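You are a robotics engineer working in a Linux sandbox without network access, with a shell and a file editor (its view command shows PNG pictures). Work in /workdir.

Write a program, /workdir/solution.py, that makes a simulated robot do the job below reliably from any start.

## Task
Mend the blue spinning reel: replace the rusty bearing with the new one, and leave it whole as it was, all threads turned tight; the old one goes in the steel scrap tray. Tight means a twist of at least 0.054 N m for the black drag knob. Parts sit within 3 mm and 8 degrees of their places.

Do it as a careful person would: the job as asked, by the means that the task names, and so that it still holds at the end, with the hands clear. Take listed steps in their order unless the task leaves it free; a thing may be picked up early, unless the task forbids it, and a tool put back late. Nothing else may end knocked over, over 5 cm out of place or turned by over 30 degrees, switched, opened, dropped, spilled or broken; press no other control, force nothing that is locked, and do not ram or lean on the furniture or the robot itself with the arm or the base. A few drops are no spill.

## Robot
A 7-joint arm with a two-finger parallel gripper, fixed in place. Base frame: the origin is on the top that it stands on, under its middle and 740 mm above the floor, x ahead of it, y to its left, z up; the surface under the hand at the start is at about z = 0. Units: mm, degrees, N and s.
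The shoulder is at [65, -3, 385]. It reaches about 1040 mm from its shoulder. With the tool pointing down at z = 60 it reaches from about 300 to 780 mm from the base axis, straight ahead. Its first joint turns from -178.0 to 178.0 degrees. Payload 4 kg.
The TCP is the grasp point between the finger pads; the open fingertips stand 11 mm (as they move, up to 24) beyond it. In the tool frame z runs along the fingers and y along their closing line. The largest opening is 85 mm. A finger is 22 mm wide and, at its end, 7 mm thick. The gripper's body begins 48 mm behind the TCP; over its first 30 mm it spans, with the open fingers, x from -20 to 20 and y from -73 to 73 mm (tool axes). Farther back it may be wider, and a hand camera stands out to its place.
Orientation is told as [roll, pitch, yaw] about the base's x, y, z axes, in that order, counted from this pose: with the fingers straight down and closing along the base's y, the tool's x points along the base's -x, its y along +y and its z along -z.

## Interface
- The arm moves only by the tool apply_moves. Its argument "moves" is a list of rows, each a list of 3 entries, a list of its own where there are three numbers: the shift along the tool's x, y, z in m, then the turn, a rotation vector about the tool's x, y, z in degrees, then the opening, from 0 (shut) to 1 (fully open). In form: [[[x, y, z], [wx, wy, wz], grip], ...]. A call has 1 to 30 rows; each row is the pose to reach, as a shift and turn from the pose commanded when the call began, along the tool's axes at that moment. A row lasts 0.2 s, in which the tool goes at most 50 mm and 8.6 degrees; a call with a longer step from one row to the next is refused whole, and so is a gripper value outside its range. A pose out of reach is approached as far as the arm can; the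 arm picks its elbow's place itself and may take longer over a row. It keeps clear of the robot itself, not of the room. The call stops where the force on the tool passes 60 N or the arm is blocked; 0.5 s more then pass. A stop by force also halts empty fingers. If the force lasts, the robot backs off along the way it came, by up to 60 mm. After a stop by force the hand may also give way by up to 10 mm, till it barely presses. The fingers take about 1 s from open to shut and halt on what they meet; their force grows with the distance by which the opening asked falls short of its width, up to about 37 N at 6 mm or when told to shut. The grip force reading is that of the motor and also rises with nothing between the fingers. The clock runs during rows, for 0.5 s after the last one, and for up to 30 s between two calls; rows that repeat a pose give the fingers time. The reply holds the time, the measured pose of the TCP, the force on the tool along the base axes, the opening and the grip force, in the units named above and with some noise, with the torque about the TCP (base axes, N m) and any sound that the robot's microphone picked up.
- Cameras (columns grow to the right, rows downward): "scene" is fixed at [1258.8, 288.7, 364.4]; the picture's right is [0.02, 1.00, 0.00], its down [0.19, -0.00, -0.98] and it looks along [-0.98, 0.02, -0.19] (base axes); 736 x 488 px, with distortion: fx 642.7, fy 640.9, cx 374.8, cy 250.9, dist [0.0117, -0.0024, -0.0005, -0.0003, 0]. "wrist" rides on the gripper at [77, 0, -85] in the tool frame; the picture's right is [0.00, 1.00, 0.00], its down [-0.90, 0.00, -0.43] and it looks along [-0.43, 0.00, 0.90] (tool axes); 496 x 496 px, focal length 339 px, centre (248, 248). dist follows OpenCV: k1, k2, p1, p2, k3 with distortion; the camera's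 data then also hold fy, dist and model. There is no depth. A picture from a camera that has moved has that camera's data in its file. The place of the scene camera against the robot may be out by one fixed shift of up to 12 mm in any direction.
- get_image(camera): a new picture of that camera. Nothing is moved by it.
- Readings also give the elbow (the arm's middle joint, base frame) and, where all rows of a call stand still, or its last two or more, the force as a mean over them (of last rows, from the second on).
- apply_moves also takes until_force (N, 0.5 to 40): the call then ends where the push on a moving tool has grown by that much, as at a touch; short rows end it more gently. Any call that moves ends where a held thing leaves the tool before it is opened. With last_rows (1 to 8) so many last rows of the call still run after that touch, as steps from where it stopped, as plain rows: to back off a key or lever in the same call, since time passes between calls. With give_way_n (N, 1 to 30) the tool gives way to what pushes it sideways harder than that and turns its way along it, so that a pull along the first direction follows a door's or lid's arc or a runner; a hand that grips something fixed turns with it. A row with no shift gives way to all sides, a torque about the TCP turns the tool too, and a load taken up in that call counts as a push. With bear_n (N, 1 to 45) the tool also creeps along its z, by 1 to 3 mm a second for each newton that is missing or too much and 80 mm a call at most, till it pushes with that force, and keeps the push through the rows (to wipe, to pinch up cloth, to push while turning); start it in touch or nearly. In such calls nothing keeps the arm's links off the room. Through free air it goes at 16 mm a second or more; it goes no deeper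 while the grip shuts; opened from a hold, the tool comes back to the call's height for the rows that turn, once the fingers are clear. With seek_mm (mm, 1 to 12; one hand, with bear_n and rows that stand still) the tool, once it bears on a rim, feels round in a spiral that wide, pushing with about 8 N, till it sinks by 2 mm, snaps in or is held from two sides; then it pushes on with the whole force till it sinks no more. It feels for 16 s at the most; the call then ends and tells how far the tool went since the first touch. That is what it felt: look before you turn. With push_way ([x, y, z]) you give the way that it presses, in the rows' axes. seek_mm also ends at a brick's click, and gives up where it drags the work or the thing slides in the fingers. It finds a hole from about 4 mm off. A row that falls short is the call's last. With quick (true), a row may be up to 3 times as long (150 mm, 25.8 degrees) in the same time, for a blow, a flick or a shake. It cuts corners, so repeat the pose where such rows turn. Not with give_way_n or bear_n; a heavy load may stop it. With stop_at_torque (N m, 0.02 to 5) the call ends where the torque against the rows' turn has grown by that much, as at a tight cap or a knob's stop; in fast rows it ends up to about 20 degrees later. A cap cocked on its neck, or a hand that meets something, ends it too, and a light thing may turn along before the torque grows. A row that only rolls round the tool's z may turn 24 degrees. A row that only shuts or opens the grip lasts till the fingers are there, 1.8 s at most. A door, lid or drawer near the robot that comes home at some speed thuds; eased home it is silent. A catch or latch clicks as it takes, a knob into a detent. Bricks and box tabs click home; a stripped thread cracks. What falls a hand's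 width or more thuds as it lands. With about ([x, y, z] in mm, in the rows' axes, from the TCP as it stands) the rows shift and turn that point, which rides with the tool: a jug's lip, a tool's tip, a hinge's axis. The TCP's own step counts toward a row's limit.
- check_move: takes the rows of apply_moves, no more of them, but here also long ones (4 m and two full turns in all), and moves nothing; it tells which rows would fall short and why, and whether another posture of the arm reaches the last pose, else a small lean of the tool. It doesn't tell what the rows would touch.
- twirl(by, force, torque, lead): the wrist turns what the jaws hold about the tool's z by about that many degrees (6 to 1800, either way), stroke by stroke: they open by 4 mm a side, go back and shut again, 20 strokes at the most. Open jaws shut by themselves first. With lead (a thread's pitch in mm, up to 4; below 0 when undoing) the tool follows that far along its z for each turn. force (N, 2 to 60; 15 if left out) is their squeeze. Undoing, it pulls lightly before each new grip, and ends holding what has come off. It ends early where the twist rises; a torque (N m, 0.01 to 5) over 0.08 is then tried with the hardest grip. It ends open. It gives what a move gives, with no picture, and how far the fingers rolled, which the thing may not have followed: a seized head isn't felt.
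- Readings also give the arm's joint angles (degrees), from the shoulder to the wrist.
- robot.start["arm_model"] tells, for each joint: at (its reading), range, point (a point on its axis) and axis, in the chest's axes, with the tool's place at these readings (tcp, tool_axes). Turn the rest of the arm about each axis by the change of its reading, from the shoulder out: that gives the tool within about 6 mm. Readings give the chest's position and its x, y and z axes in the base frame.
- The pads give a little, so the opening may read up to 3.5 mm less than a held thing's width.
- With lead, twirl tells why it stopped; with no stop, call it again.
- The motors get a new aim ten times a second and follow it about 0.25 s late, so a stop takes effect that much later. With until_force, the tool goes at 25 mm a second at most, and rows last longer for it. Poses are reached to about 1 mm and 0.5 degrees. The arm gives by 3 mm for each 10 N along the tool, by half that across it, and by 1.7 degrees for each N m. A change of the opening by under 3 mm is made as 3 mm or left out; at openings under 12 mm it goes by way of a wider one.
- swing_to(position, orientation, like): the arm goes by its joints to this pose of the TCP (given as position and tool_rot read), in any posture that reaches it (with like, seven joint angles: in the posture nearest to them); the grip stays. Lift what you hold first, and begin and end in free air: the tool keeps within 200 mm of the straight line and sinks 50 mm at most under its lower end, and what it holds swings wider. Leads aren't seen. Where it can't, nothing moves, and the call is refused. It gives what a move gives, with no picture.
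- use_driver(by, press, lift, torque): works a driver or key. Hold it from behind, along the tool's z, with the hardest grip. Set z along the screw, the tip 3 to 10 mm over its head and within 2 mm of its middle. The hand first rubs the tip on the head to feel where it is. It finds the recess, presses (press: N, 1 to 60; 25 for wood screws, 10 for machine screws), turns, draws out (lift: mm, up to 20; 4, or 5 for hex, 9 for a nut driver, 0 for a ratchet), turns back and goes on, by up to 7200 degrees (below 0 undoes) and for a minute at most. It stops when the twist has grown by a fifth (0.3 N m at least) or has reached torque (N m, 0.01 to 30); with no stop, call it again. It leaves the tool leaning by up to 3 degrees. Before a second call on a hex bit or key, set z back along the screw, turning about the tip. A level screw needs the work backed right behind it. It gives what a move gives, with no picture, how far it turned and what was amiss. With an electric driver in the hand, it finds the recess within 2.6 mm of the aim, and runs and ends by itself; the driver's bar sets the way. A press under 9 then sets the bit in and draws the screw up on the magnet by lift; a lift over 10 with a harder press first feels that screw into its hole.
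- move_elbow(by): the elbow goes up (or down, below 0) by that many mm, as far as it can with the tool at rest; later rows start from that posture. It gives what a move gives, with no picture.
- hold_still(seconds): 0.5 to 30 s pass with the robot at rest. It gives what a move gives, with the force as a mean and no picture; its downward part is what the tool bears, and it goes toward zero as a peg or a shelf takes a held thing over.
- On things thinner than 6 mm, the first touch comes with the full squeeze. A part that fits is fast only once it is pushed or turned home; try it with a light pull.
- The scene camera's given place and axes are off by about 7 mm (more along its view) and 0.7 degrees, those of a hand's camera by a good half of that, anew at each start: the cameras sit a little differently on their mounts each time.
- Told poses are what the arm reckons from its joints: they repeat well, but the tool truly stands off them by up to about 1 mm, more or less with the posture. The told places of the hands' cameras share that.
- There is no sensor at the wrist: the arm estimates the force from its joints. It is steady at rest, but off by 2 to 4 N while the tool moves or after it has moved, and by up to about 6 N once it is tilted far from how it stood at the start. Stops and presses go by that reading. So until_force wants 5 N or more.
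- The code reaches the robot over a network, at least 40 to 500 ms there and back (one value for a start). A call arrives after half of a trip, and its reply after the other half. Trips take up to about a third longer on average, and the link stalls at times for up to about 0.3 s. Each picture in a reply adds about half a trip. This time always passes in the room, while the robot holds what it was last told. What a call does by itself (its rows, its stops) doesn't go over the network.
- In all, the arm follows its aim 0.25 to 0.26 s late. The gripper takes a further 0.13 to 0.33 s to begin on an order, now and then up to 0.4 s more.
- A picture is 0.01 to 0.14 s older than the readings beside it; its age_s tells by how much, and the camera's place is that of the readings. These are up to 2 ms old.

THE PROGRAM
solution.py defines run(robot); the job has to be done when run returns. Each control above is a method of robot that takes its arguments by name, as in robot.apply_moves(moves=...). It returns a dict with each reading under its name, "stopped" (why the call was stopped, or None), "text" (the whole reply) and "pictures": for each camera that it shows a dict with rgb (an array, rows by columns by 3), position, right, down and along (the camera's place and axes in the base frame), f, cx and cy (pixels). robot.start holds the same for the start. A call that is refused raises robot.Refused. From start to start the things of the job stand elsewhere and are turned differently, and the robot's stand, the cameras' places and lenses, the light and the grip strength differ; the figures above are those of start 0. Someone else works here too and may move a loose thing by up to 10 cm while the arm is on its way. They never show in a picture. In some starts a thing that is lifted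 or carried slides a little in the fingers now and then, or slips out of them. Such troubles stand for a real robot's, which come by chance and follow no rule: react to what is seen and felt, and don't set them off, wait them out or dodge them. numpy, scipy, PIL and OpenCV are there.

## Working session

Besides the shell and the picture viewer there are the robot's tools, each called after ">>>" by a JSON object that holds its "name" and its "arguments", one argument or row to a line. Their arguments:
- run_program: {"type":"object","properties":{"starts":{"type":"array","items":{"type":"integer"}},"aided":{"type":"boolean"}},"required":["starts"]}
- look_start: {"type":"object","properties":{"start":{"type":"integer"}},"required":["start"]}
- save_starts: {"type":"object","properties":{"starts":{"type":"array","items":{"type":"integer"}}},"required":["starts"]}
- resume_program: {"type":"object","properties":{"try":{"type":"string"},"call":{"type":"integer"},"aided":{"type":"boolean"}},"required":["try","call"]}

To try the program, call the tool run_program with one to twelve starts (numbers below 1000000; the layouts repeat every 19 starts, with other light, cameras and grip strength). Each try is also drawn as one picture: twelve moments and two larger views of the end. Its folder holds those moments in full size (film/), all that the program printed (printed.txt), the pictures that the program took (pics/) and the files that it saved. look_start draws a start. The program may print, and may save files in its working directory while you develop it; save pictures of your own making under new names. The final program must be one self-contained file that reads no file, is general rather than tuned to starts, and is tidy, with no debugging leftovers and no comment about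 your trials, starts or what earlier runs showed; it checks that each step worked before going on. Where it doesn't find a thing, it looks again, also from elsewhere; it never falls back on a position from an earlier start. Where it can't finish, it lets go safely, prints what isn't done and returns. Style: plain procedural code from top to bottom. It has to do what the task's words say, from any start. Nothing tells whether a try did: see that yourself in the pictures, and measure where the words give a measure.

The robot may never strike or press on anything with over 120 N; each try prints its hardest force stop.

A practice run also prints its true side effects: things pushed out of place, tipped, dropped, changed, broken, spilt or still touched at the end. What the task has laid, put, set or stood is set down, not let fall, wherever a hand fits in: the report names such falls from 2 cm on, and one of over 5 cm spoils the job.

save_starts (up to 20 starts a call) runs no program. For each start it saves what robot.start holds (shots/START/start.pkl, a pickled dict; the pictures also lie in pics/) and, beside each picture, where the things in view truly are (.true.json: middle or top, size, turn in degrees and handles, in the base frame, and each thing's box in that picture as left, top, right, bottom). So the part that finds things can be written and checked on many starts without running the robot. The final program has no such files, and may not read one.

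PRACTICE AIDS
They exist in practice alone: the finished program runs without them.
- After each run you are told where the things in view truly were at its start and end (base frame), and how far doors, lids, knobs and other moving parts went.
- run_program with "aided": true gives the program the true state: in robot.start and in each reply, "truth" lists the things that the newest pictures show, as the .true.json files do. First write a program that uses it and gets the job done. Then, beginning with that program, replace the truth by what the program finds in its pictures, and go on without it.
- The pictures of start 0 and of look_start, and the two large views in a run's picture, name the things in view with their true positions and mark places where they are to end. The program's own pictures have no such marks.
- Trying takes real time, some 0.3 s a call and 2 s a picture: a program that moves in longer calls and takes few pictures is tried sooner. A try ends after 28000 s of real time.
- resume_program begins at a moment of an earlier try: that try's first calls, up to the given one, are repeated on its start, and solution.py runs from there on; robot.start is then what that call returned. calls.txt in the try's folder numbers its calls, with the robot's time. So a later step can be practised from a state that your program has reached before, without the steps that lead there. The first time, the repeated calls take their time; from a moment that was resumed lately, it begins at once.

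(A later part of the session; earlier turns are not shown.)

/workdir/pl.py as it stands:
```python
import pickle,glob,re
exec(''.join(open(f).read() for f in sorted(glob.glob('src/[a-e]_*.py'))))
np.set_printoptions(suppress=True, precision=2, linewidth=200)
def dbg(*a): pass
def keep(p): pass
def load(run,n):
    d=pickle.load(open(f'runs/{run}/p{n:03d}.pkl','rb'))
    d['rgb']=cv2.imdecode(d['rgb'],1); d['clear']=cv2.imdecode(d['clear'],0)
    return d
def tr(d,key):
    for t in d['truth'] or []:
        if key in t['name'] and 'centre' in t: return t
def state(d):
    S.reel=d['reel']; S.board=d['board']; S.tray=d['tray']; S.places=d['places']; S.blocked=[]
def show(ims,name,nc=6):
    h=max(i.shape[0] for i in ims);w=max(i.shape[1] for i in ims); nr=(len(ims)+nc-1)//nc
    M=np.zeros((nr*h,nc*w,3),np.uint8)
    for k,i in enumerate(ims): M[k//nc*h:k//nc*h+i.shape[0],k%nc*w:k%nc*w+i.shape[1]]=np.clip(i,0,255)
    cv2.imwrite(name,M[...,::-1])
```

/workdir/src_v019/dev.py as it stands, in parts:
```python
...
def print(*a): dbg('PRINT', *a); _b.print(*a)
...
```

>>> {"name": "run_program", "arguments": {
  "starts": [27,29,30,31,33,34,35,37,38,39,40,41]
}}

```text
start 27: the program ran to its end; ended at 545 s after 324 calls; force stops 0; side effects: none; picture: runs/020_start27/film.png
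truly, at the start (base frame, mm): new bearing middle [287.0, 424.0, 18.0], turned -35.0 degrees; spool with green line middle [490.0, 365.0, 148.0], turned 180.0 degrees; black drag knob middle [490.0, 365.0, 177.0], turned -180.0 degrees; scrap top [340.0, 345.0, 18.0], turned -180.0 degrees; spinning reel leaflet middle [409.0, 125.0, 133.0], turned -175.0 degrees; steel scrap tray middle [340.0, 345.0, 24.0], turned -180.0 degrees; blue spinning reel middle [524.0, 345.0, 94.0], turned -180.0 degrees; reel service board middle [500.0, 380.0, 7.0], turned -180.0 degrees
truly, at the end (base frame, mm): spool with green line middle [490.0, 366.0, 148.0], turned 180.0 degrees; black drag knob middle [490.0, 366.0, 177.0], turned 1.0 degrees; rusty bearing middle [340.0, 344.0, 22.0], turned 180.0 degrees; scrap top [340.0, 345.0, 18.0], turned 180.0 degrees; blue spinning reel middle [523.0, 345.0, 94.0], turned 180.0 degrees; steel scrap tray middle [340.0, 345.0, 24.0], turned 180.0 degrees; reel service board middle [500.0, 380.0, 7.0], turned 180.0 degrees; spinning reel leaflet middle [409.0, 125.0, 133.0], turned -175.0 degrees
The drag knob is tight: 0.53 N m.
The reel is mended.

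start 29: the program ran to its end; ended at 530 s after 317 calls; force stops 0; side effects: none; picture: runs/020_start29/film.png
truly, at the start (base frame, mm): new bearing middle [303.0, 473.0, 18.0], turned -126.0 degrees; spool with green line middle [490.0, 365.0, 148.0], turned 180.0 degrees; black drag knob middle [490.0, 365.0, 177.0], turned 180.0 degrees; scrap top [355.0, 342.0, 18.0], turned 163.0 degrees; steel scrap tray middle [355.0, 342.0, 24.0], turned 163.0 degrees
truly, at the end (base frame, mm): spool with green line middle [490.0, 364.0, 148.0], turned -180.0 degrees; black drag knob middle [490.0, 365.0, 177.0], turned 1.0 degrees; rusty bearing middle [354.0, 340.0, 22.0], turned 150.0 degrees; scrap top [355.0, 342.0, 18.0], turned 163.0 degrees; blue spinning reel middle [524.0, 345.0, 94.0], turned -180.0 degrees; steel scrap tray middle [355.0, 342.0, 24.0], turned 163.0 degrees; reel service board middle [500.0, 380.0, 7.0], turned 180.0 degrees; spinning reel leaflet middle [488.0, 109.0, 133.0], turned -173.0 degrees
The drag knob is tight: 0.49 N m.
The reel is mended.

start 30: the program ran to its end; ended at 581 s after 358 calls; force stops 0; side effects: none; picture: runs/020_start30/film.png
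truly, at the start (base frame, mm): new bearing middle [772.0, 112.0, 18.0], turned 79.0 degrees; spool with green line middle [619.0, 103.0, 148.0], turned 45.0 degrees; black drag knob middle [619.0, 103.0, 177.0], turned 45.0 degrees; scrap top [701.0, 203.0, 18.0], turned -9.0 degrees; blue spinning reel middle [580.0, 93.0, 94.0], turned 45.0 degrees
truly, at the end (base frame, mm): spool with green line middle [617.0, 103.0, 148.0], turned 46.0 degrees; black drag knob middle [618.0, 103.0, 177.0], turned 47.0 degrees; rusty bearing middle [698.0, 205.0, 22.0], turned 165.0 degrees; scrap top [700.0, 203.0, 18.0], turned -9.0 degrees; blue spinning reel middle [580.0, 93.0, 94.0], turned 45.0 degrees; reel service board middle [622.0, 85.0, 7.0], turned 45.0 degrees; spinning reel leaflet middle [441.0, 296.0, 133.0], turned 42.0 degrees; steel scrap tray middle [700.0, 203.0, 24.0], turned -9.0 degrees
the spool is no longer where it was; trying again
The drag knob is tight: 0.50 N m.
The reel is mended.

start 31: the program ran to its end; ended at 575 s after 329 calls; force stops 0; side effects: none; picture: runs/020_start31/film.png
truly, at the start (base frame, mm): new bearing middle [613.0, 285.0, 18.0], turned 117.0 degrees; spool with green line middle [548.0, 173.0, 148.0], turned 45.0 degrees; black drag knob middle [548.0, 173.0, 177.0], turned 45.0 degrees; scrap top [758.0, 167.0, 15.0], turned 60.0 degrees; spinning reel leaflet middle [410.0, 399.0, 133.0], turned 54.0 degrees; blue spinning reel middle [510.0, 164.0, 94.0], turned 45.0 degrees
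truly, at the end (base frame, mm): spool with green line middle [548.0, 173.0, 148.0], turned 45.0 degrees; black drag knob middle [549.0, 173.0, 177.0], turned 47.0 degrees; rusty bearing middle [759.0, 169.0, 20.0], turned 45.0 degrees; scrap top [759.0, 166.0, 15.0], turned 59.0 degrees; blue spinning reel middle [511.0, 164.0, 94.0], turned 45.0 degrees; reel service board middle [552.0, 156.0, 7.0], turned 45.0 degrees; spinning reel leaflet middle [410.0, 399.0, 133.0], turned 54.0 degrees; steel scrap tray middle [760.0, 165.0, 21.0], turned 59.0 degrees
The drag knob is tight: 0.64 N m.
The reel is mended.

start 33: the program ran to its end; ended at 584 s after 338 calls; force stops 0; side effects: none; picture: runs/020_start33/film.png
truly, at the start (base frame, mm): new bearing middle [705.0, 108.0, 18.0], turned 114.0 degrees; spool with green line middle [548.0, 32.0, 148.0], turned 45.0 degrees; black drag knob middle [548.0, 32.0, 177.0], turned 45.0 degrees; scrap top [640.0, 152.0, 18.0], turned 45.0 degrees; spinning reel leaflet middle [378.0, 195.0, 133.0], turned 45.0 degrees; blue spinning reel middle [510.0, 22.0, 94.0], turned 45.0 degrees
truly, at the end (base frame, mm): spool with green line middle [547.0, 33.0, 148.0], turned 36.0 degrees; black drag knob middle [548.0, 33.0, 177.0], turned 47.0 degrees; rusty bearing middle [638.0, 155.0, 22.0], turned 45.0 degrees; scrap top [640.0, 153.0, 18.0], turned 45.0 degrees; blue spinning reel middle [510.0, 23.0, 94.0], turned 45.0 degrees; reel service board middle [551.0, 15.0, 7.0], turned 45.0 degrees; spinning reel leaflet middle [378.0, 195.0, 133.0], turned 45.0 degrees; steel scrap tray middle [640.0, 153.0, 24.0], turned 45.0 degrees
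the spool is no longer where it was; trying again
The drag knob is tight: 0.58 N m.
The reel is mended.

start 34: the program ran to its end; ended at 642 s after 415 calls; force stops 0; side effects: none; picture: runs/020_start34/film.png
truly, at the start (base frame, mm): new bearing middle [686.0, 115.0, 18.0], turned 18.0 degrees; spool with green line middle [583.0, 138.0, 148.0], turned 45.0 degrees; black drag knob middle [583.0, 138.0, 177.0], turned 45.0 degrees; scrap top [698.0, 240.0, 18.0], turned 64.0 degrees; spinning reel leaflet middle [434.0, 357.0, 133.0], turned 47.0 degrees; blue spinning reel middle [545.0, 128.0, 94.0], turned 45.0 degrees
truly, at the end (base frame, mm): spool with green line middle [584.0, 138.0, 148.0], turned 45.0 degrees; black drag knob middle [585.0, 138.0, 177.0], turned 48.0 degrees; rusty bearing middle [700.0, 241.0, 22.0], turned 60.0 degrees; scrap top [699.0, 240.0, 18.0], turned 64.0 degrees; blue spinning reel middle [546.0, 128.0, 94.0], turned 45.0 degrees; reel service board middle [588.0, 120.0, 7.0], turned 45.0 degrees; spinning reel leaflet middle [434.0, 357.0, 133.0], turned 47.0 degrees; steel scrap tray middle [699.0, 240.0, 24.0], turned 64.0 degrees
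The drag knob is tight: 0.37 N m.
The reel is mended.

start 35: the program ran to its end; ended at 234 s after 154 calls; force stops 0; side effects: none; picture: runs/020_start35/film.png
truly, at the start (base frame, mm): new bearing middle [384.0, 361.0, 18.0], turned -19.0 degrees; spool with green line middle [490.0, 365.0, 148.0], turned 180.0 degrees; black drag knob middle [490.0, 365.0, 177.0], turned 180.0 degrees; scrap top [283.0, 478.0, 18.0], turned -27.0 degrees; steel scrap tray middle [283.0, 478.0, 24.0], turned -27.0 degrees; blue spinning reel middle [524.0, 345.0, 94.0], turned 180.0 degrees
truly, at the end (base frame, mm): new bearing middle [384.0, 361.0, 18.0], turned -19.0 degrees; spool with green line middle [490.0, 366.0, 148.0], turned 180.0 degrees; black drag knob middle [537.0, 467.0, 22.0], turned -95.0 degrees; scrap top [283.0, 478.0, 18.0], turned -27.0 degrees; blue spinning reel middle [524.0, 345.0, 94.0], turned 180.0 degrees; reel service board middle [500.0, 380.0, 7.0], turned 180.0 degrees; spinning reel leaflet middle [517.0, 89.0, 133.0], turned 178.0 degrees; steel scrap tray middle [283.0, 478.0, 24.0], turned -27.0 degrees
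the spool was not seen on the reel; trying again
the spool was not seen on the reel; trying again
the spool was not seen on the reel; trying again
the spool was not seen on the reel; trying again
the spool was not seen on the reel; trying again
the spool was not seen on the reel; trying again
the spool was not seen on the reel; trying again
Stopped: too many attempts failed. Not done: take off the spool; take off the click gear; put the rusty bearing in the scrap tray; fit the new bearing; fit the click gear; fit the spool; screw the drag knob tight.

start 37: the program ran to its end; ended at 685 s after 326 calls; force stops 0; side effects: none; picture: runs/020_start37/film.png
truly, at the start (base frame, mm): new bearing middle [364.0, 534.0, 4.0], turned -161.0 degrees; spool with green line middle [490.0, 365.0, 148.0], turned 180.0 degrees; black drag knob middle [490.0, 365.0, 177.0], turned 180.0 degrees; scrap top [448.0, 506.0, 18.0], turned -168.0 degrees
truly, at the end (base frame, mm): spool with green line middle [491.0, 367.0, 148.0], turned -180.0 degrees; black drag knob middle [491.0, 366.0, 177.0], turned 0.0 degrees; rusty bearing middle [448.0, 537.0, 14.0], turned -179.0 degrees; scrap top [448.0, 509.0, 17.0], turned -169.0 degrees; blue spinning reel middle [524.0, 346.0, 94.0], turned 180.0 degrees; reel service board middle [500.0, 381.0, 7.0], turned 180.0 degrees; steel scrap tray middle [448.0, 511.0, 23.0], turned -169.0 degrees; spinning reel leaflet middle [581.0, 84.0, 133.0], turned 173.0 degrees
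The drag knob is tight: 0.53 N m.
The reel is mended.

start 38: the program ran to its end; ended at 553 s after 322 calls; force stops 0; side effects: none; picture: runs/020_start38/film.png
truly, at the start (base frame, mm): new bearing middle [489.0, 397.0, 18.0], turned 172.0 degrees; spool with green line middle [407.0, 315.0, 148.0], turned 45.0 degrees; black drag knob middle [407.0, 315.0, 177.0], turned 45.0 degrees; scrap top [573.0, 435.0, 18.0], turned -73.0 degrees; blue spinning reel middle [368.0, 305.0, 94.0], turned 45.0 degrees; reel service board middle [410.0, 297.0, 7.0], turned 45.0 degrees
truly, at the end (base frame, mm): spool with green line middle [407.0, 315.0, 148.0], turned 45.0 degrees; black drag knob middle [407.0, 315.0, 177.0], turned 46.0 degrees; rusty bearing middle [573.0, 437.0, 22.0], turned 105.0 degrees; scrap top [574.0, 435.0, 18.0], turned -73.0 degrees; blue spinning reel middle [369.0, 305.0, 94.0], turned 45.0 degrees; reel service board middle [410.0, 297.0, 7.0], turned 45.0 degrees; spinning reel leaflet middle [137.0, 423.0, 133.0], turned 40.0 degrees; steel scrap tray middle [574.0, 435.0, 24.0], turned -73.0 degrees
The drag knob is tight: 0.51 N m.
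The reel is mended.

start 39: the program ran to its end; ended at 588 s after 352 calls; force stops 0; side effects: none; picture: runs/020_start39/film.png
truly, at the start (base frame, mm): new bearing middle [407.0, 503.0, 18.0], turned -129.0 degrees; spool with green line middle [490.0, 365.0, 148.0], turned 180.0 degrees; black drag knob middle [490.0, 365.0, 177.0], turned 180.0 degrees; scrap top [283.0, 433.0, 18.0], turned -73.0 degrees; steel scrap tray middle [283.0, 433.0, 24.0], turned -73.0 degrees
truly, at the end (base frame, mm): spool with green line middle [491.0, 366.0, 148.0], turned 179.0 degrees; black drag knob middle [491.0, 366.0, 177.0], turned 2.0 degrees; rusty bearing middle [283.0, 434.0, 22.0], turned 133.0 degrees; scrap top [284.0, 434.0, 18.0], turned -73.0 degrees; blue spinning reel middle [524.0, 346.0, 94.0], turned 180.0 degrees; reel service board middle [500.0, 381.0, 7.0], turned 180.0 degrees; steel scrap tray middle [284.0, 434.0, 24.0], turned -73.0 degrees; spinning reel leaflet middle [428.0, 97.0, 133.0], turned -177.0 degrees
The drag knob is tight: 0.44 N m.
The reel is mended.

start 40: the program ran to its end; ended at 648 s after 363 calls; force stops 0; side effects: none; picture: runs/020_start40/film.png
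truly, at the start (base frame, mm): new bearing middle [658.0, 9.0, 18.0], turned -121.0 degrees; spool with green line middle [619.0, 103.0, 148.0], turned 45.0 degrees; black drag knob middle [619.0, 103.0, 177.0], turned 45.0 degrees; scrap top [713.0, 190.0, 18.0], turned 55.0 degrees; blue spinning reel middle [580.0, 93.0, 94.0], turned 45.0 degrees
truly, at the end (base frame, mm): spool with green line middle [620.0, 103.0, 148.0], turned 46.0 degrees; black drag knob middle [619.0, 103.0, 177.0], turned 47.0 degrees; rusty bearing middle [713.0, 191.0, 22.0], turned 90.0 degrees; scrap top [713.0, 190.0, 18.0], turned 55.0 degrees; blue spinning reel middle [581.0, 93.0, 94.0], turned 45.0 degrees; reel service board middle [623.0, 85.0, 7.0], turned 45.0 degrees; spinning reel leaflet middle [361.0, 213.0, 133.0], turned 50.0 degrees; steel scrap tray middle [713.0, 190.0, 24.0], turned 55.0 degrees
The drag knob is tight: 0.53 N m.
The reel is mended.

start 41: the program ran to its end; ended at 526 s after 334 calls; force stops 0; side effects: none; picture: runs/020_start41/film.png
truly, at the start (base frame, mm): new bearing middle [808.0, 165.0, 18.0], turned 43.0 degrees; spool with green line middle [619.0, 103.0, 148.0], turned 45.0 degrees; black drag knob middle [619.0, 103.0, 177.0], turned 45.0 degrees; scrap top [768.0, 41.0, 16.0], turned -141.0 degrees
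truly, at the end (base frame, mm): spool with green line middle [619.0, 102.0, 148.0], turned 45.0 degrees; black drag knob middle [619.0, 103.0, 182.0], turned -130.0 degrees; rusty bearing middle [770.0, 39.0, 20.0], turned 45.0 degrees; scrap top [769.0, 40.0, 15.0], turned -141.0 degrees; blue spinning reel middle [581.0, 93.0, 94.0], turned 45.0 degrees; reel service board middle [622.0, 85.0, 7.0], turned 45.0 degrees; steel scrap tray middle [770.0, 39.0, 21.0], turned -141.0 degrees; spinning reel leaflet middle [502.0, 345.0, 133.0], turned 47.0 degrees
Stopped: row 1 steps farther than a row can; nothing moved. Not done: screw the drag knob tight.
row 1 steps farther than a row can; nothing moved
row 1 steps farther than a row can; nothing moved
row 1 steps farther than a row can; nothing moved
```

```bash
cd /workdir && grep -v -E "^   \.|touch$" runs/020_start35/log.txt | cut -c1-200 | head -60
```

```text
===== find the reel, the tray and the new bearing
PIC 1 
PIC 2 
PIC 3 
PIC 4 
board 0.70 [498.76 384.62   1.  ] reel 1.30 [485.5 370.5 180. ]
PIC 5 
cal 0.76 [485.16 367.42 174.  ]
PIC 6 
cal 0.97 [492.38 359.61 168.  ]
PIC 7 
cal 0.94 [483.9  364.82 168.  ]
PIC 8 
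cal 0.96 [484.23 365.03 169.  ]
PIC 9 
cal 0.88 [489.9  371.85 169.  ]
calibrated [  2.68  -2.55  -7.04  -0.05   0.18   0.04 489.98 365.89] [ 0.93  0.84  0.24 -0.42 -0.05 -0.16 -0.24  0.25 -0.36 -0.23  0.   -0.45 -0.37  0.21  0.16  0.67 -0.64 -1.76 -0.18  0.61  0.14]
PIC 10 
tray 0.84 [285.   475.03 150.  ]
PIC 11 
tray again 0.88 [286.08 474.56 150.  ]
PIC 12 
PIC 13 
  likely new bearing 0.93 [384.94 361.15  23.  ]
PIC 14 
  flat new bearing 1.05 [384.91 361.39  21.  ]
  is_part new bearing [385.1  360.92  23.  ] [0. 0. 1.] [0.88 0.83] [0.58 0.3 ]
===== take off the drag knob
PIC 15 
  is_part drag knob [489.59 366.16 174.  ] [0. 0. 1.] [0.69] [0.59]
pull 0.00 [2.3, -0.5, -5.1] 4.36
pull 0.10 [3.0, -0.2, -5.2] 4.86
pull 2.70 [0.3, 0.4, -0.4] 4.92
spot drag knob [537.36 465.31  14.  ] offset=[ 0.   0.  21.4] yaw=265.42 lean=0.00 slide=0.00 bite=3.00 room=14.68 cost=2.45
PIC 16 
  taken 0 3125
===== take off the spool
PIC 17 
  is_part spool [490.14 366.78 169.5 ] [0. 0. 1.] [0.48] [0.22]
PIC 18 
  is_part spool [490.14 366.78 169.5 ] [0. 0. 1.] [0.47] [0.22]
PIC 19 
board 0.83 [493.08 381.49   1.  ] reel 1.32 [487.52 367.48 180.  ]
PIC 20 
  is_part spool [489.92 366.9  169.5 ] [0. 0. 1.] [0.49] [0.22]
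PIC 21 
  is_part spool [489.92 366.9  169.5 ] [0. 0. 1.] [0.49] [0.21]
PRINT the spool was not seen on the reel; trying again
PIC 22 
  is_part spool [490.34 366.71 169.5 ] [0. 0. 1.] [0.48] [0.21]
PIC 23 
  is_part spool [490.34 366.71 169.5 ] [0. 0. 1.] [0.48] [0.21]
PIC 24 
board 0.85 [494.55 381.72   0.  ] reel 1.33 [488.18 367.48 180.  ]
PIC 25 
  is_part spool [490.09 366.58 169.5 ] [0. 0. 1.] [0.49] [0.22]
PIC 26 
  is_part spool [490.09 366.58 169.5 ] [0. 0. 1.] [0.48] [0.22]
PRINT the spool was not seen on the reel; trying again
PIC 27 
```

```bash
cd /workdir && tail -45 runs/020_start41/log.txt | cut -c1-260
```

```text
  flat drag knob 0.99 [654.8   -1.87  17.  ]
  is_part drag knob [655.34  -1.68  19.  ] [0. 0. 1.] [0.58 0.65] [0.59 0.83]
grasp drag knob offset=[ 0.   0.  21.4] yaw=234.69 lean=0.00 slide=0.00 bite=3.00 room=14.71 cost=1.99 hold=10.80 width=6.50 opening=24.00 square=True
   . apply 5  487.80 (1111) [655.3, -1.2, 232.0] [0.2, 0.2, -125.4] F [2.4, -0.6, -0.5] Tz 0.07 w 68.50 j [10, 20, 66]
   . apply 1  489.40 (1112) [655.4, -1.4, 231.7] [0.1, 0.2, -125.4] F [2.1, -0.8, -0.2] Tz 0.05 w 24.10 j [10, 20, 66]
   . apply 6  491.20 (1114) [656.1, -1.5, 100.6] [0.1, 0.1, -125.4] F [0.2, -1.2, 0.1] Tz 0.15 w 24.10 j [9, 18, 68]
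PIC 65 
  again [-1.1 -0.1  0. ]
  is_part drag knob [654.24  -1.78  19.  ] [0. 0. 1.] [0.7  0.44] [0.77 0.8 ]
   . apply 1  492.30 (1117) [655.8, -1.5, 100.8] [0.1, 0.1, -124.5] F [1.5, -0.5, -0.2] Tz 0.15 w 24.10 j [9, 18, 69]
   . apply 11 {'until_force': 7.0} 495.10 (1121) [654.5, -1.4, 59.3] [0.1, 0.1, -124.5] F [-0.2, -0.5, -0.6] Tz 0.07 w 24.10 j [8, 16, 69]
PIC 66 
  again [0.3  0.03 0.  ]
  is_part drag knob [654.54  -1.75  19.  ] [0. 0. 1.] [0.58 0.68] [0.84 0.76]
   . apply 4 {'until_force': 7.0} 496.70 (1124) [654.3, -1.8, 46.0] [0.1, 0.1, -124.5] F [0.4, -0.2, 2.1] Tz 0.18 w 24.10 j [8, 16, 69]
   . apply 1  498.10 (1127) [654.3, -1.9, 45.9] [0.1, 0.1, -124.5] F [0.6, -0.2, 2.5] Tz 0.18 w 6.30 j [8, 16, 69]
   . apply 4  499.50 (1131) [654.9, -1.7, 71.2] [0.1, 0.1, -124.5] F [0.3, 0.2, -2.2] Tz 0.03 w 6.30 j [8, 16, 69]
   . apply 7  501.50 (1134) [654.1, -1.7, 232.4] [0.0, 0.1, -124.6] F [-0.3, 0.6, -1.4] Tz -0.10 w 6.30 j [10, 21, 67]
   . apply 2  502.60 (1136) [677.2, 35.2, 231.8] [0.1, 0.1, -124.5] F [1.7, -0.5, 0.8] Tz 0.03 w 6.30 j [12, 20, 62]
   . apply 5  504.20 (1139) [618.7, 102.6, 232.4] [-0.1, 0.1, -160.7] F [0.8, 0.4, -1.3] Tz 0.00 w 6.30 j [25, 28, 25]
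PIC 67 
in hand drag knob 0.49 [0.62 0.33 0.  ]
   . apply 1  505.20 (1142) [618.1, 103.6, 231.5] [-0.1, 0.1, -160.6] F [0.6, -0.8, -0.8] Tz -0.04 w 6.30 j [25, 28, 25]
   . apply 2  506.30 (1144) [617.7, 102.3, 212.5] [-0.1, 0.1, -160.6] F [0.1, -0.3, 1.3] Tz 0.08 w 6.30 j [26, 29, 26]
   . apply 13 {'until_force': 5.5} 509.30 (1156) [618.1, 102.4, 205.7] [-0.1, 0.1, -160.6] F [0.0, -1.1, 0.3] Tz 0.15 w 6.30 j [26, 29, 26]
     >> stopped in row 12: touch
knob touch 173.80
   . apply 21  514.10 (1181) [619.2, 103.3, 205.6] [-0.2, 0.1, 50.3] F [-0.7, -2.9, 1.8] Tz -0.01 w 6.30 j [40, 62, -106]
   . apply 1  514.90 (1185) [619.2, 103.3, 205.6] [-0.2, 0.1, 50.3] F [1.5, -2.3, -6.5] Tz -0.02 w 6.30 j [40, 62, -106]
pull 0.00 [1.5, -2.3, -6.5] 4.51
   . apply 1  516.80 (1191) [619.2, 103.3, 205.6] [-0.2, 0.1, 50.4] F [-0.6, -1.7, -1.3] Tz 0.00 w 45.90 j [40, 62, -106]
   . move_ 0 {'by': 250} 518.90 (1193) [619.4, 103.3, 205.8] [-0.2, 0.1, 50.4] F [-0.9, -1.7, 0.1] Tz 0.08 w 45.90 j [22, 22, -127]
     >> out of reach, approached as far as the arm can: row 1
   . apply 14  522.40 (1198) [618.0, 102.7, 207.8] [-0.3, 0.0, -129.8] F [-0.5, -0.3, -0.5] Tz 0.02 w 45.90 j [-2, -24, 26]
   . apply 1  524.10 (1202) [618.5, 102.3, 208.2] [-0.2, 0.0, -129.8] F [2.8, -0.2, 1.1] Tz -0.03 w 6.30 j [-2, -24, 26]
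REFUSED apply_moves row 1 steps farther than a row can; nothing moved
PRINT Stopped: row 1 steps farther than a row can; nothing moved. Not done: screw the drag knob tight.
   . apply 1  525.40 (1206) [617.9, 103.3, 208.3] [-0.2, 0.0, -129.8] F [0.3, -0.3, 2.1] Tz 0.02 w 20.00 j [-2, -24, 26]
REFUSED apply_moves row 1 steps farther than a row can; nothing moved
PRINT row 1 steps farther than a row can; nothing moved
REFUSED apply_moves row 1 steps farther than a row can; nothing moved
PRINT row 1 steps farther than a row can; nothing moved
REFUSED apply_moves row 1 steps farther than a row can; nothing moved
PRINT row 1 steps farther than a row can; nothing moved
CPU 18.20 wall 1207.80
```

```bash
cd /workdir && sed -n '/put the rusty/,/fit the new/p' runs/020_start37/log.txt | cut -c1-240
```

```text
===== put the rusty bearing in the scrap tray
   . apply 6  284.60 (633) [445.2, 493.8, 300.2] [0.1, -0.1, -103.9] F [0.7, 0.2, -1.4] Tz -0.08 w 35.20 j [50, -4, 23]
PIC 20 
tray 1.00 [447.3  509.25  10.  ]
   . apply 5  287.40 (637) [489.1, 347.4, 232.1] [0.1, 0.3, -88.9] F [0.1, 1.3, -0.5] Tz -0.10 w 35.20 j [34, -8, 47]
PIC 21 
  is_part rusty bearing [489.49 366.16 137.  ] [0. 0. 1.] [0.54] [0.66]
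   . apply 1  289.30 (639) [489.4, 365.6, 231.6] [0.1, 0.0, -89.1] F [0.3, 0.0, -1.4] Tz -0.05 w 35.20 j [36, -8, 46]
   . apply 1  291.10 (641) [489.0, 365.8, 231.6] [0.1, 0.1, -89.0] F [0.1, 0.4, -1.5] Tz -0.03 w 32.50 j [36, -8, 46]
   . apply 2  292.50 (642) [489.0, 366.2, 205.5] [0.1, 0.1, -89.0] F [0.3, -0.4, -0.8] Tz 0.07 w 32.50 j [36, -8, 46]
   . apply 14 {'until_force': 7.0} 296.30 (646) [489.1, 366.3, 153.8] [0.1, 0.1, -89.0] F [0.8, -0.1, -0.6] Tz 0.02 w 32.50 j [37, -7, 46]
   . apply 1  298.10 (650) [489.3, 366.2, 153.7] [0.2, 0.1, -89.0] F [2.6, 0.1, -0.5] Tz 0.01 w 20.00 j [37, -7, 46]
   . apply 13 {'until_force': 7.0} 301.70 (656) [488.9, 366.2, 205.3] [0.1, 0.1, -89.0] F [0.9, 0.1, -1.8] Tz -0.13 w 20.00 j [36, -8, 46]
tray pose [447.3  509.25  43.9 ] offset=[ 0.   0.  21.4] yaw=271.00 lean=0 slide=0.00 bite=3.00 room=9.20 cost=11.61
   . apply 2  304.10 (660) [488.9, 365.8, 232.2] [0.2, 0.2, -89.1] F [0.4, -0.1, -1.4] Tz -0.19 w 20.00 j [36, -8, 46]
   . apply 5  306.00 (663) [446.6, 509.0, 231.7] [0.2, 0.0, -89.1] F [1.1, 0.2, -1.5] Tz -0.03 w 20.00 j [50, -7, 35]
   . apply 5  308.20 (666) [447.2, 509.4, 118.6] [0.2, 0.2, -89.0] F [0.4, -0.1, -0.8] Tz 0.07 w 20.00 j [50, -7, 34]
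PIC 22 
tray near 0.99 [447.46 511.14  10.  ]
   . apply 17 {'until_force': 8.0} 313.20 (676) [446.7, 509.5, 53.2] [0.1, 0.1, -89.0] F [0.1, 0.7, -1.0] Tz 0.07 w 20.00 j [50, -6, 35]
   . apply 16 {'until_force': 5.5} 316.40 (683) [447.1, 510.0, 43.2] [0.1, 0.1, -89.0] F [0.0, 0.6, -0.3] Tz 0.16 w 20.00 j [50, -6, 34]
     >> stopped in row 10: touch
   . apply 1  317.90 (688) [447.1, 510.0, 43.1] [0.1, 0.1, -89.0] F [0.1, 0.5, -0.9] Tz 0.13 w 31.20 j [50, -6, 34]
   . apply 8  320.60 (693) [446.9, 508.7, 231.9] [0.1, 0.1, -89.1] F [0.1, 0.6, -1.7] Tz -0.09 w 31.20 j [50, -7, 35]
   . apply 2  321.90 (695) [448.1, 442.7, 232.6] [0.2, 0.3, -89.0] F [0.2, -0.4, -1.3] Tz -0.09 w 31.20 j [44, -8, 38]
PIC 23 
  likely rusty bearing 0.98 [446.85 535.99  23.  ]
  likely rusty bearing 0.48 [615.72 448.9   23.  ]
  likely rusty bearing 0.48 [367.6 532.5  23. ]
   . apply 5  324.80 (700) [445.6, 589.1, 231.3] [0.1, 0.0, -89.1] F [0.5, 0.5, -1.2] Tz 0.02 w 31.20 j [56, -7, 33]
PIC 24 
  flat rusty bearing 1.05 [446.82 536.5   15.  ]
  is_part rusty bearing [446.86 534.83   9.  ] [0. 0. 1.] [0.66 0.65] [0.51 0.81]
   . apply 4  327.80 (706) [446.6, 497.0, 300.0] [-0.2, 0.3, -89.0] F [0.5, 0.7, -1.7] Tz -0.14 w 30.80 j [49, -8, 36]
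PIC 25 
tray 0.95 [446.55 507.96  10.  ]
===== fit the new bearing
```

View /workdir/runs/020_start37/film.png

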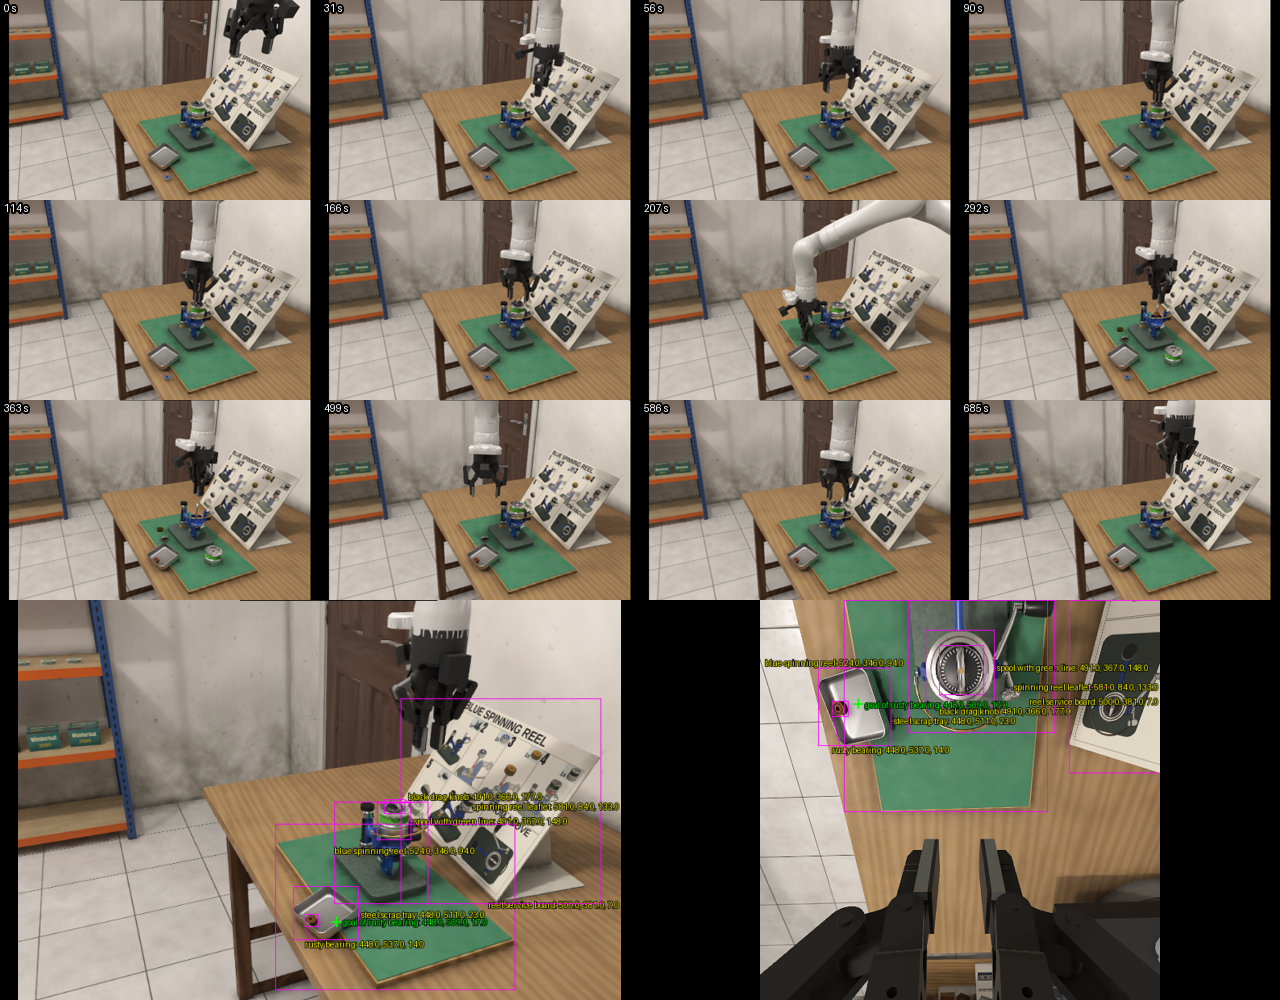

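```bash
cd /workdir && cat > /tmp/v.py <<'EOF'
from pl import *
ims=[load('020_start35',n)['rgb'] for n in (14,17,19)]+[load('020_start37',n)['rgb'] for n in (20,22,23)]
show(ims,'m.png',3)
import pickle
d=pickle.load(open('shots/0/start.pkl','rb')); print(d['arm_model']['range'])
EOF
PYTHONPATH=. python3 /tmp/v.py; grep -h "is_part spool" runs/0{15,16,19,20}_*/log.txt | sed 's/.*1\.\] //' | sort | awk '{printf "%s | ", $0} END {print ""}' | cut -c1-5000
```

```text
[-0.01  0.26] [-0.06  0.65] | [0.01 0.19] [-0.04  0.59] | [0.01 0.2 ] [-0.09  0.7 ] | [0.04 0.06] [0.72 0.38] | [0.07 0.11] [0.66 0.46] | [0.09 0.16] [0.81 0.53] | [0.11 0.09] [0.51 0.5 ] | [0.42 0.53] [0.63 0.39] | [0.43 0.47] [0.61 0.37] | [0.43 0.48] [0.61 0.37] | [0.43 0.5 ] [0.63 0.36] | [0.44 0.46] [0.61 0.36] | [0.44] [0.42] | [0.45 0.48] [0.61 0.34] | [0.45 0.49] [0.61 0.35] | [0.45] [0.36] | [0.45] [0.59] | [0.46 0.49] [0.63 0.4 ] | [0.46 0.51] [0.65 0.39] | [0.46] [0.35] | [0.46] [0.4] | [0.46] [0.59] | [0.47 0.5 ] [0.63 0.42] | [0.47 0.5 ] [0.65 0.39] | [0.47 0.55] [0.61 0.37] | [0.47] [0.21] | [0.47] [0.21] | [0.47] [0.21] | [0.47] [0.21] | [0.47] [0.21] | [0.47] [0.21] | [0.47] [0.21] | [0.47] [0.22] | [0.47] [0.22] | [0.47] [0.34] | [0.47] [0.35] | [0.47] [0.37] | [0.47] [0.38] | [0.47] [0.39] | [0.47] [0.39] | [0.47] [0.3] | [0.47] [0.41] | [0.47] [0.41] | [0.47] [0.42] | [0.47] [0.43] | [0.47] [0.59] | [0.47] [0.59] | [0.47] [0.61] | [0.47] [0.63] | [0.48 0.51] [0.61 0.34] | [0.48 0.51] [0.61 0.37] | [0.48 0.51] [0.61 0.38] | [0.48 0.52] [0.53 0.32] | [0.48 0.54] [0.62 0.33] | [0.48 0.55] [0.53 0.31] | [0.48] [0.21] | [0.48] [0.21] | [0.48] [0.21] | [0.48] [0.21] | [0.48] [0.21] | [0.48] [0.21] | [0.48] [0.21] | [0.48] [0.21] | [0.48] [0.21] | [0.48] [0.21] | [0.48] [0.22] | [0.48] [0.22] | [0.48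] [0.22] | [0.48] [0.2] | [0.48] [0.34] | [0.48] [0.35] | [0.48] [0.36] | [0.48] [0.37] | [0.48] [0.38] | [0.48] [0.38] | [0.48] [0.39] | [0.48] [0.39] | [0.48] [0.41] | [0.48] [0.41] | [0.48] [0.42] | [0.48] [0.43] | [0.48] [0.43] | [0.48] [0.43] | [0.48] [0.43] | [0.48] [0.59] | [0.48] [0.62] | [0.48] [0.62] | [0.48] [0.63] | [0.48] [0.6] | [0.48] [0.6] | [0.49 0.5 ] [0.63 0.38] | [0.49 0.51] [0.66 0.45] | [0.49 0.52] [0.61 0.36] | [0.49 0.52] [0.63 0.35] | [0.49 0.53] [0.62 0.38] | [0.49 0.54] [0.6  0.35] | [0.49 0.54] [0.62 0.36] | [0.49 0.54] [0.63 0.4 ] | [0.49 0.55] [0.53 0.32] | [0.49] [0.21] | [0.49] [0.22] | [0.49] [0.22] | [0.49] [0.22] | [0.49] [0.22] | [0.49] [0.36] | [0.49] [0.36] | [0.49] [0.38] | [0.49] [0.39] | [0.49] [0.39] | [0.49] [0.39] | [0.49] [0.42] | [0.49] [0.43] | [0.49] [0.4] | [0.49] [0.58] | [0.49] [0.59] | [0.49] [0.59] | [0.49] [0.59] | [0.49] [0.61] | [0.49] [0.62] | [0.49] [0.6] | [0.5  0.48] [0.93 0.88] | [0.5  0.51] [0.65 0.43] | [0.5  0.54] [0.6  0.35] | [0.51 0.51] [0.78 0.77] | [0.51 0.53] [0.82 0.86] | [0.51 0.54] [0.6  0.35] | [0.51 0.54] [0.63 0.41] | [0.51 0.56] [0.63 0.36] | [0.51] [0.27] | [0.51] [0.57] | [0.51] [0.58] | [0.51] [0.59] | [0.51] [0.59] | [0.51] [0.61] | [0.51] [0.62] | [0.51] [0.62] | [0.51] [0.62] | [0.51] [0.63] | [0.51] [0.6] | [0.51] [0.6] | [0.52 0.47] [0.81 0.84] | [0.52 0.47] [0.87 0.85] | [0.52 0.5 ] [0.89 0.91] | [0.52 0.52] [0.65 0.41] | [0.52 0.53] [0.58 0.38] | [0.52 0.53] [0.9  0.87] | [0.52 0.54] [0.52 0.41] | [0.52 0.54] [0.62 0.38] | [0.52 0.55] [0.53 0.48] | [0.52 0.55] [0.83 0.83] | [0.52 0.57] [0.6  0.35] | [0.52 0.59] [0.94 0.91] | [0.52] [0.27] | [0.52] [0.28] | [0.52] [0.28] | [0.52] [0.54] | [0.52] [0.61] | [0.52] [0.62] | [0.52] [0.62] | [0.53 0.53] [0.62 0.35] | [0.53 0.54] [0.63 0.35] |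 [0.53 0.54] [0.91 0.94] | [0.53 0.54] [0.92 0.89] | [0.53 0.55] [0.7  0.78] | [0.53 0.57] [0.93 0.9 ] | [0.54 0.4 ] [0.88 0.84] | [0.54 0.49] [0.72 0.79] | [0.54 0.52] [0.58 0.42] | [0.54 0.53] [0.78 0.88] | [0.54 0.58] [0.83 0.83] | [0.54 0.59] [0.94 0.89] | [0.54 0.6 ] [0.62 0.32] | [0.54] [0.57] | [0.54] [0.62] | [0.55 0.48] [0.77 0.82] | [0.55 0.53] [0.92 0.91] | [0.55 0.55] [0.61 0.4 ] | [0.56 0.55] [0.72 0.77] | [0.56 0.55] [0.92 0.89] | [0.56 0.56] [0.76 0.77] | [0.56 0.56] [0.9  0.92] | [0.56 0.58] [0.61 0.64] | [0.56 0.59] [0.78 0.75] | [0.56 0.59] [0.88 0.84] | [0.56 0.59] [0.91 0.86] | [0.56 0.59] [0.91 0.88] | [0.56] [0.47] | [0.57 0.44] [0.78 0.86] | [0.57 0.46] [0.89 0.85] | [0.57 0.51] [1.   0.88] | [0.57 0.53] [0.54 0.62] | [0.57 0.53] [0.69 0.79] | [0.57 0.54] [0.81 0.88] | [0.57 0.55] [0.92 0.94] | [0.57 0.57] [0.86 0.84] | [0.57 0.57] [0.89 0.91] | [0.57 0.6 ] [0.8  0.81] | [0.58 0.38] [0.94 0.87] | [0.58 0.47] [0.78 0.84] | [0.58 0.49] [0.92 0.94] | [0.58 0.5 ] [0.93 0.88] | [0.58 0.55] [0.79 0.86] | [0.58 0.56] [0.77 0.88] | [0.58 0.57] [0.7 0.8] | [0.58 0.57] [0.75 0.78] | [0.58 0.57] [0.92 0.88] | [0.58 0.58] [0.88 0.84] | [0.58 0.59] [0.9  0.92] | [0.58 0.6 ] [0.91 0.88] | [0.58 0.6 ] [0.93 0.9 ] | [0.58 0.61] [0.81 0.89] | [0.58 0.61] [0.91 0.88] | [0.58] [0.58] | [0.59 0.32] [0.92 0.88] | [0.59 0.54] [0.77 0.82] | [0.59 0.54] [0.86 0.86] | [0.59 0.54] [1.   0.85] | [0.59 0.55] [0.78 0.84] | [0.59 0.55] [0.87 0.92] | [0.59 0.57] [0.85 0.89] | [0.59 0.61] [0.79 0.85] | [0.5] [0.38] | [0.5] [0.38] | [0.5] [0.42] | [0.5] [0.4] | [0.5] [0.52] | [0.5] [0.52] | [0.5] [0.59] | [0.5] [0.61] | [0.5] [0.61] | [0.5] [0.62] | [0.5] [0.62] | [0.5] [0.62] | [0.5] [0.63] | [0.5] [0.6] | [0.5] [0.6] | [0.5] [0.6] | [0.5] [0.6] | [0.5] [0.6] | [0.6  0.46] [0.8  0.85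] | [0.6  0.51] [0.99 0.76] | [0.6  0.51] [1.   0.89] | [0.6 Traceback (most recent call last):
  File "/tmp/v.py", line 1, in <module>
    from pl import *
  File "/workdir/pl.py", line 2, in <module>
    exec(''.join(open(f).read() for f in sorted(glob.glob('src/[a-e]_*.py'))))
    ~~~~^^^^^^^^^^^^^^^^^^^^^^^^^^^^^^^^^^^^^^^^^^^^^^^^^^^^^^^^^^^^^^^^^^^^^^
  File "<string>", line 11, in <module>
ModuleNotFoundError: No module named 'cv2'
```

View /workdir/m.png

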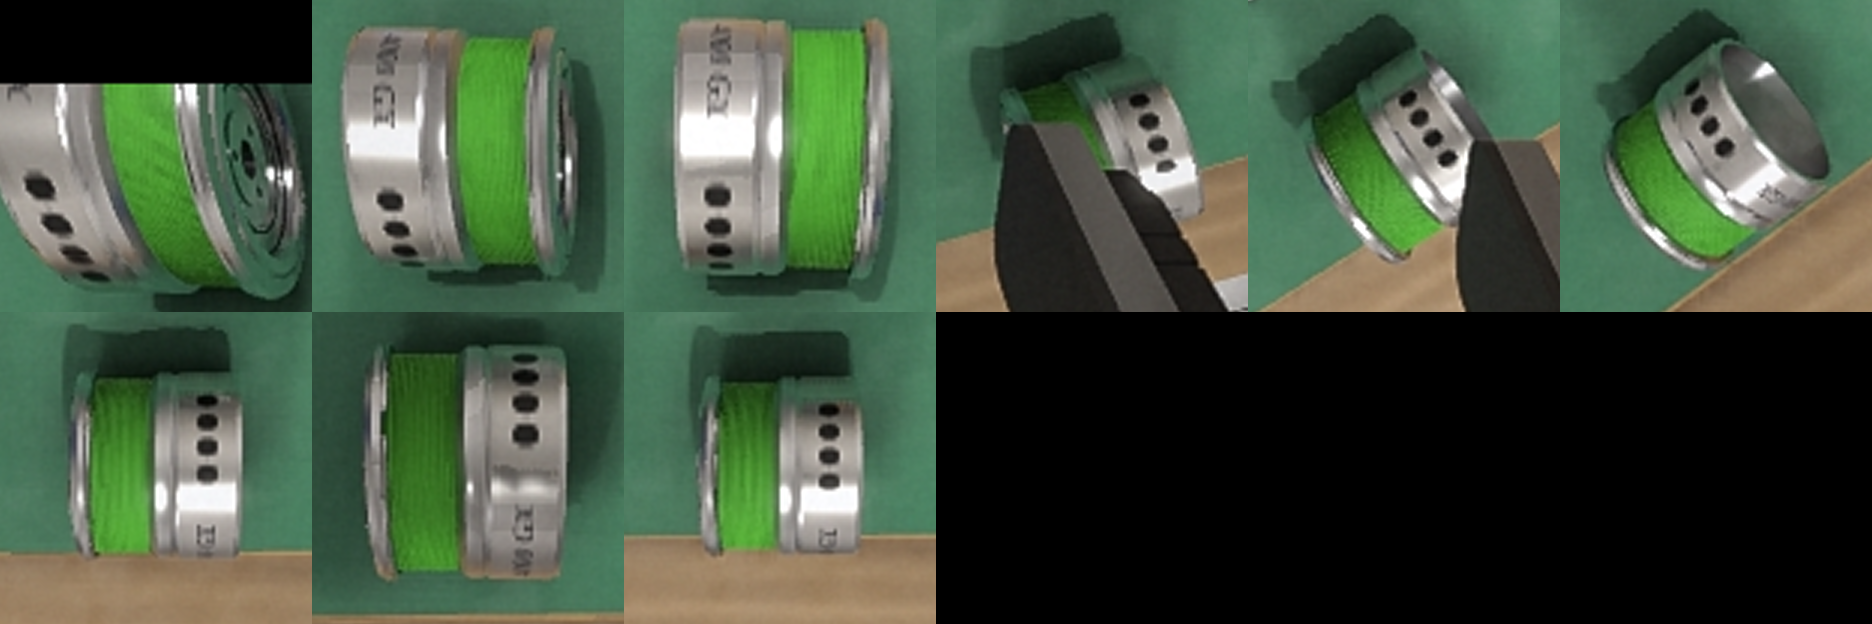

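```bash
cd /workdir && cp /tmp/v.py v.py && python3 v.py
```

```text
[[-175.0, 175.0], [-126.0, 126.0], [-175.0, 175.0], [2.0, 145.0], [-175.0, 175.0], [-117.0, 117.0], [-175.0, 175.0]]
```

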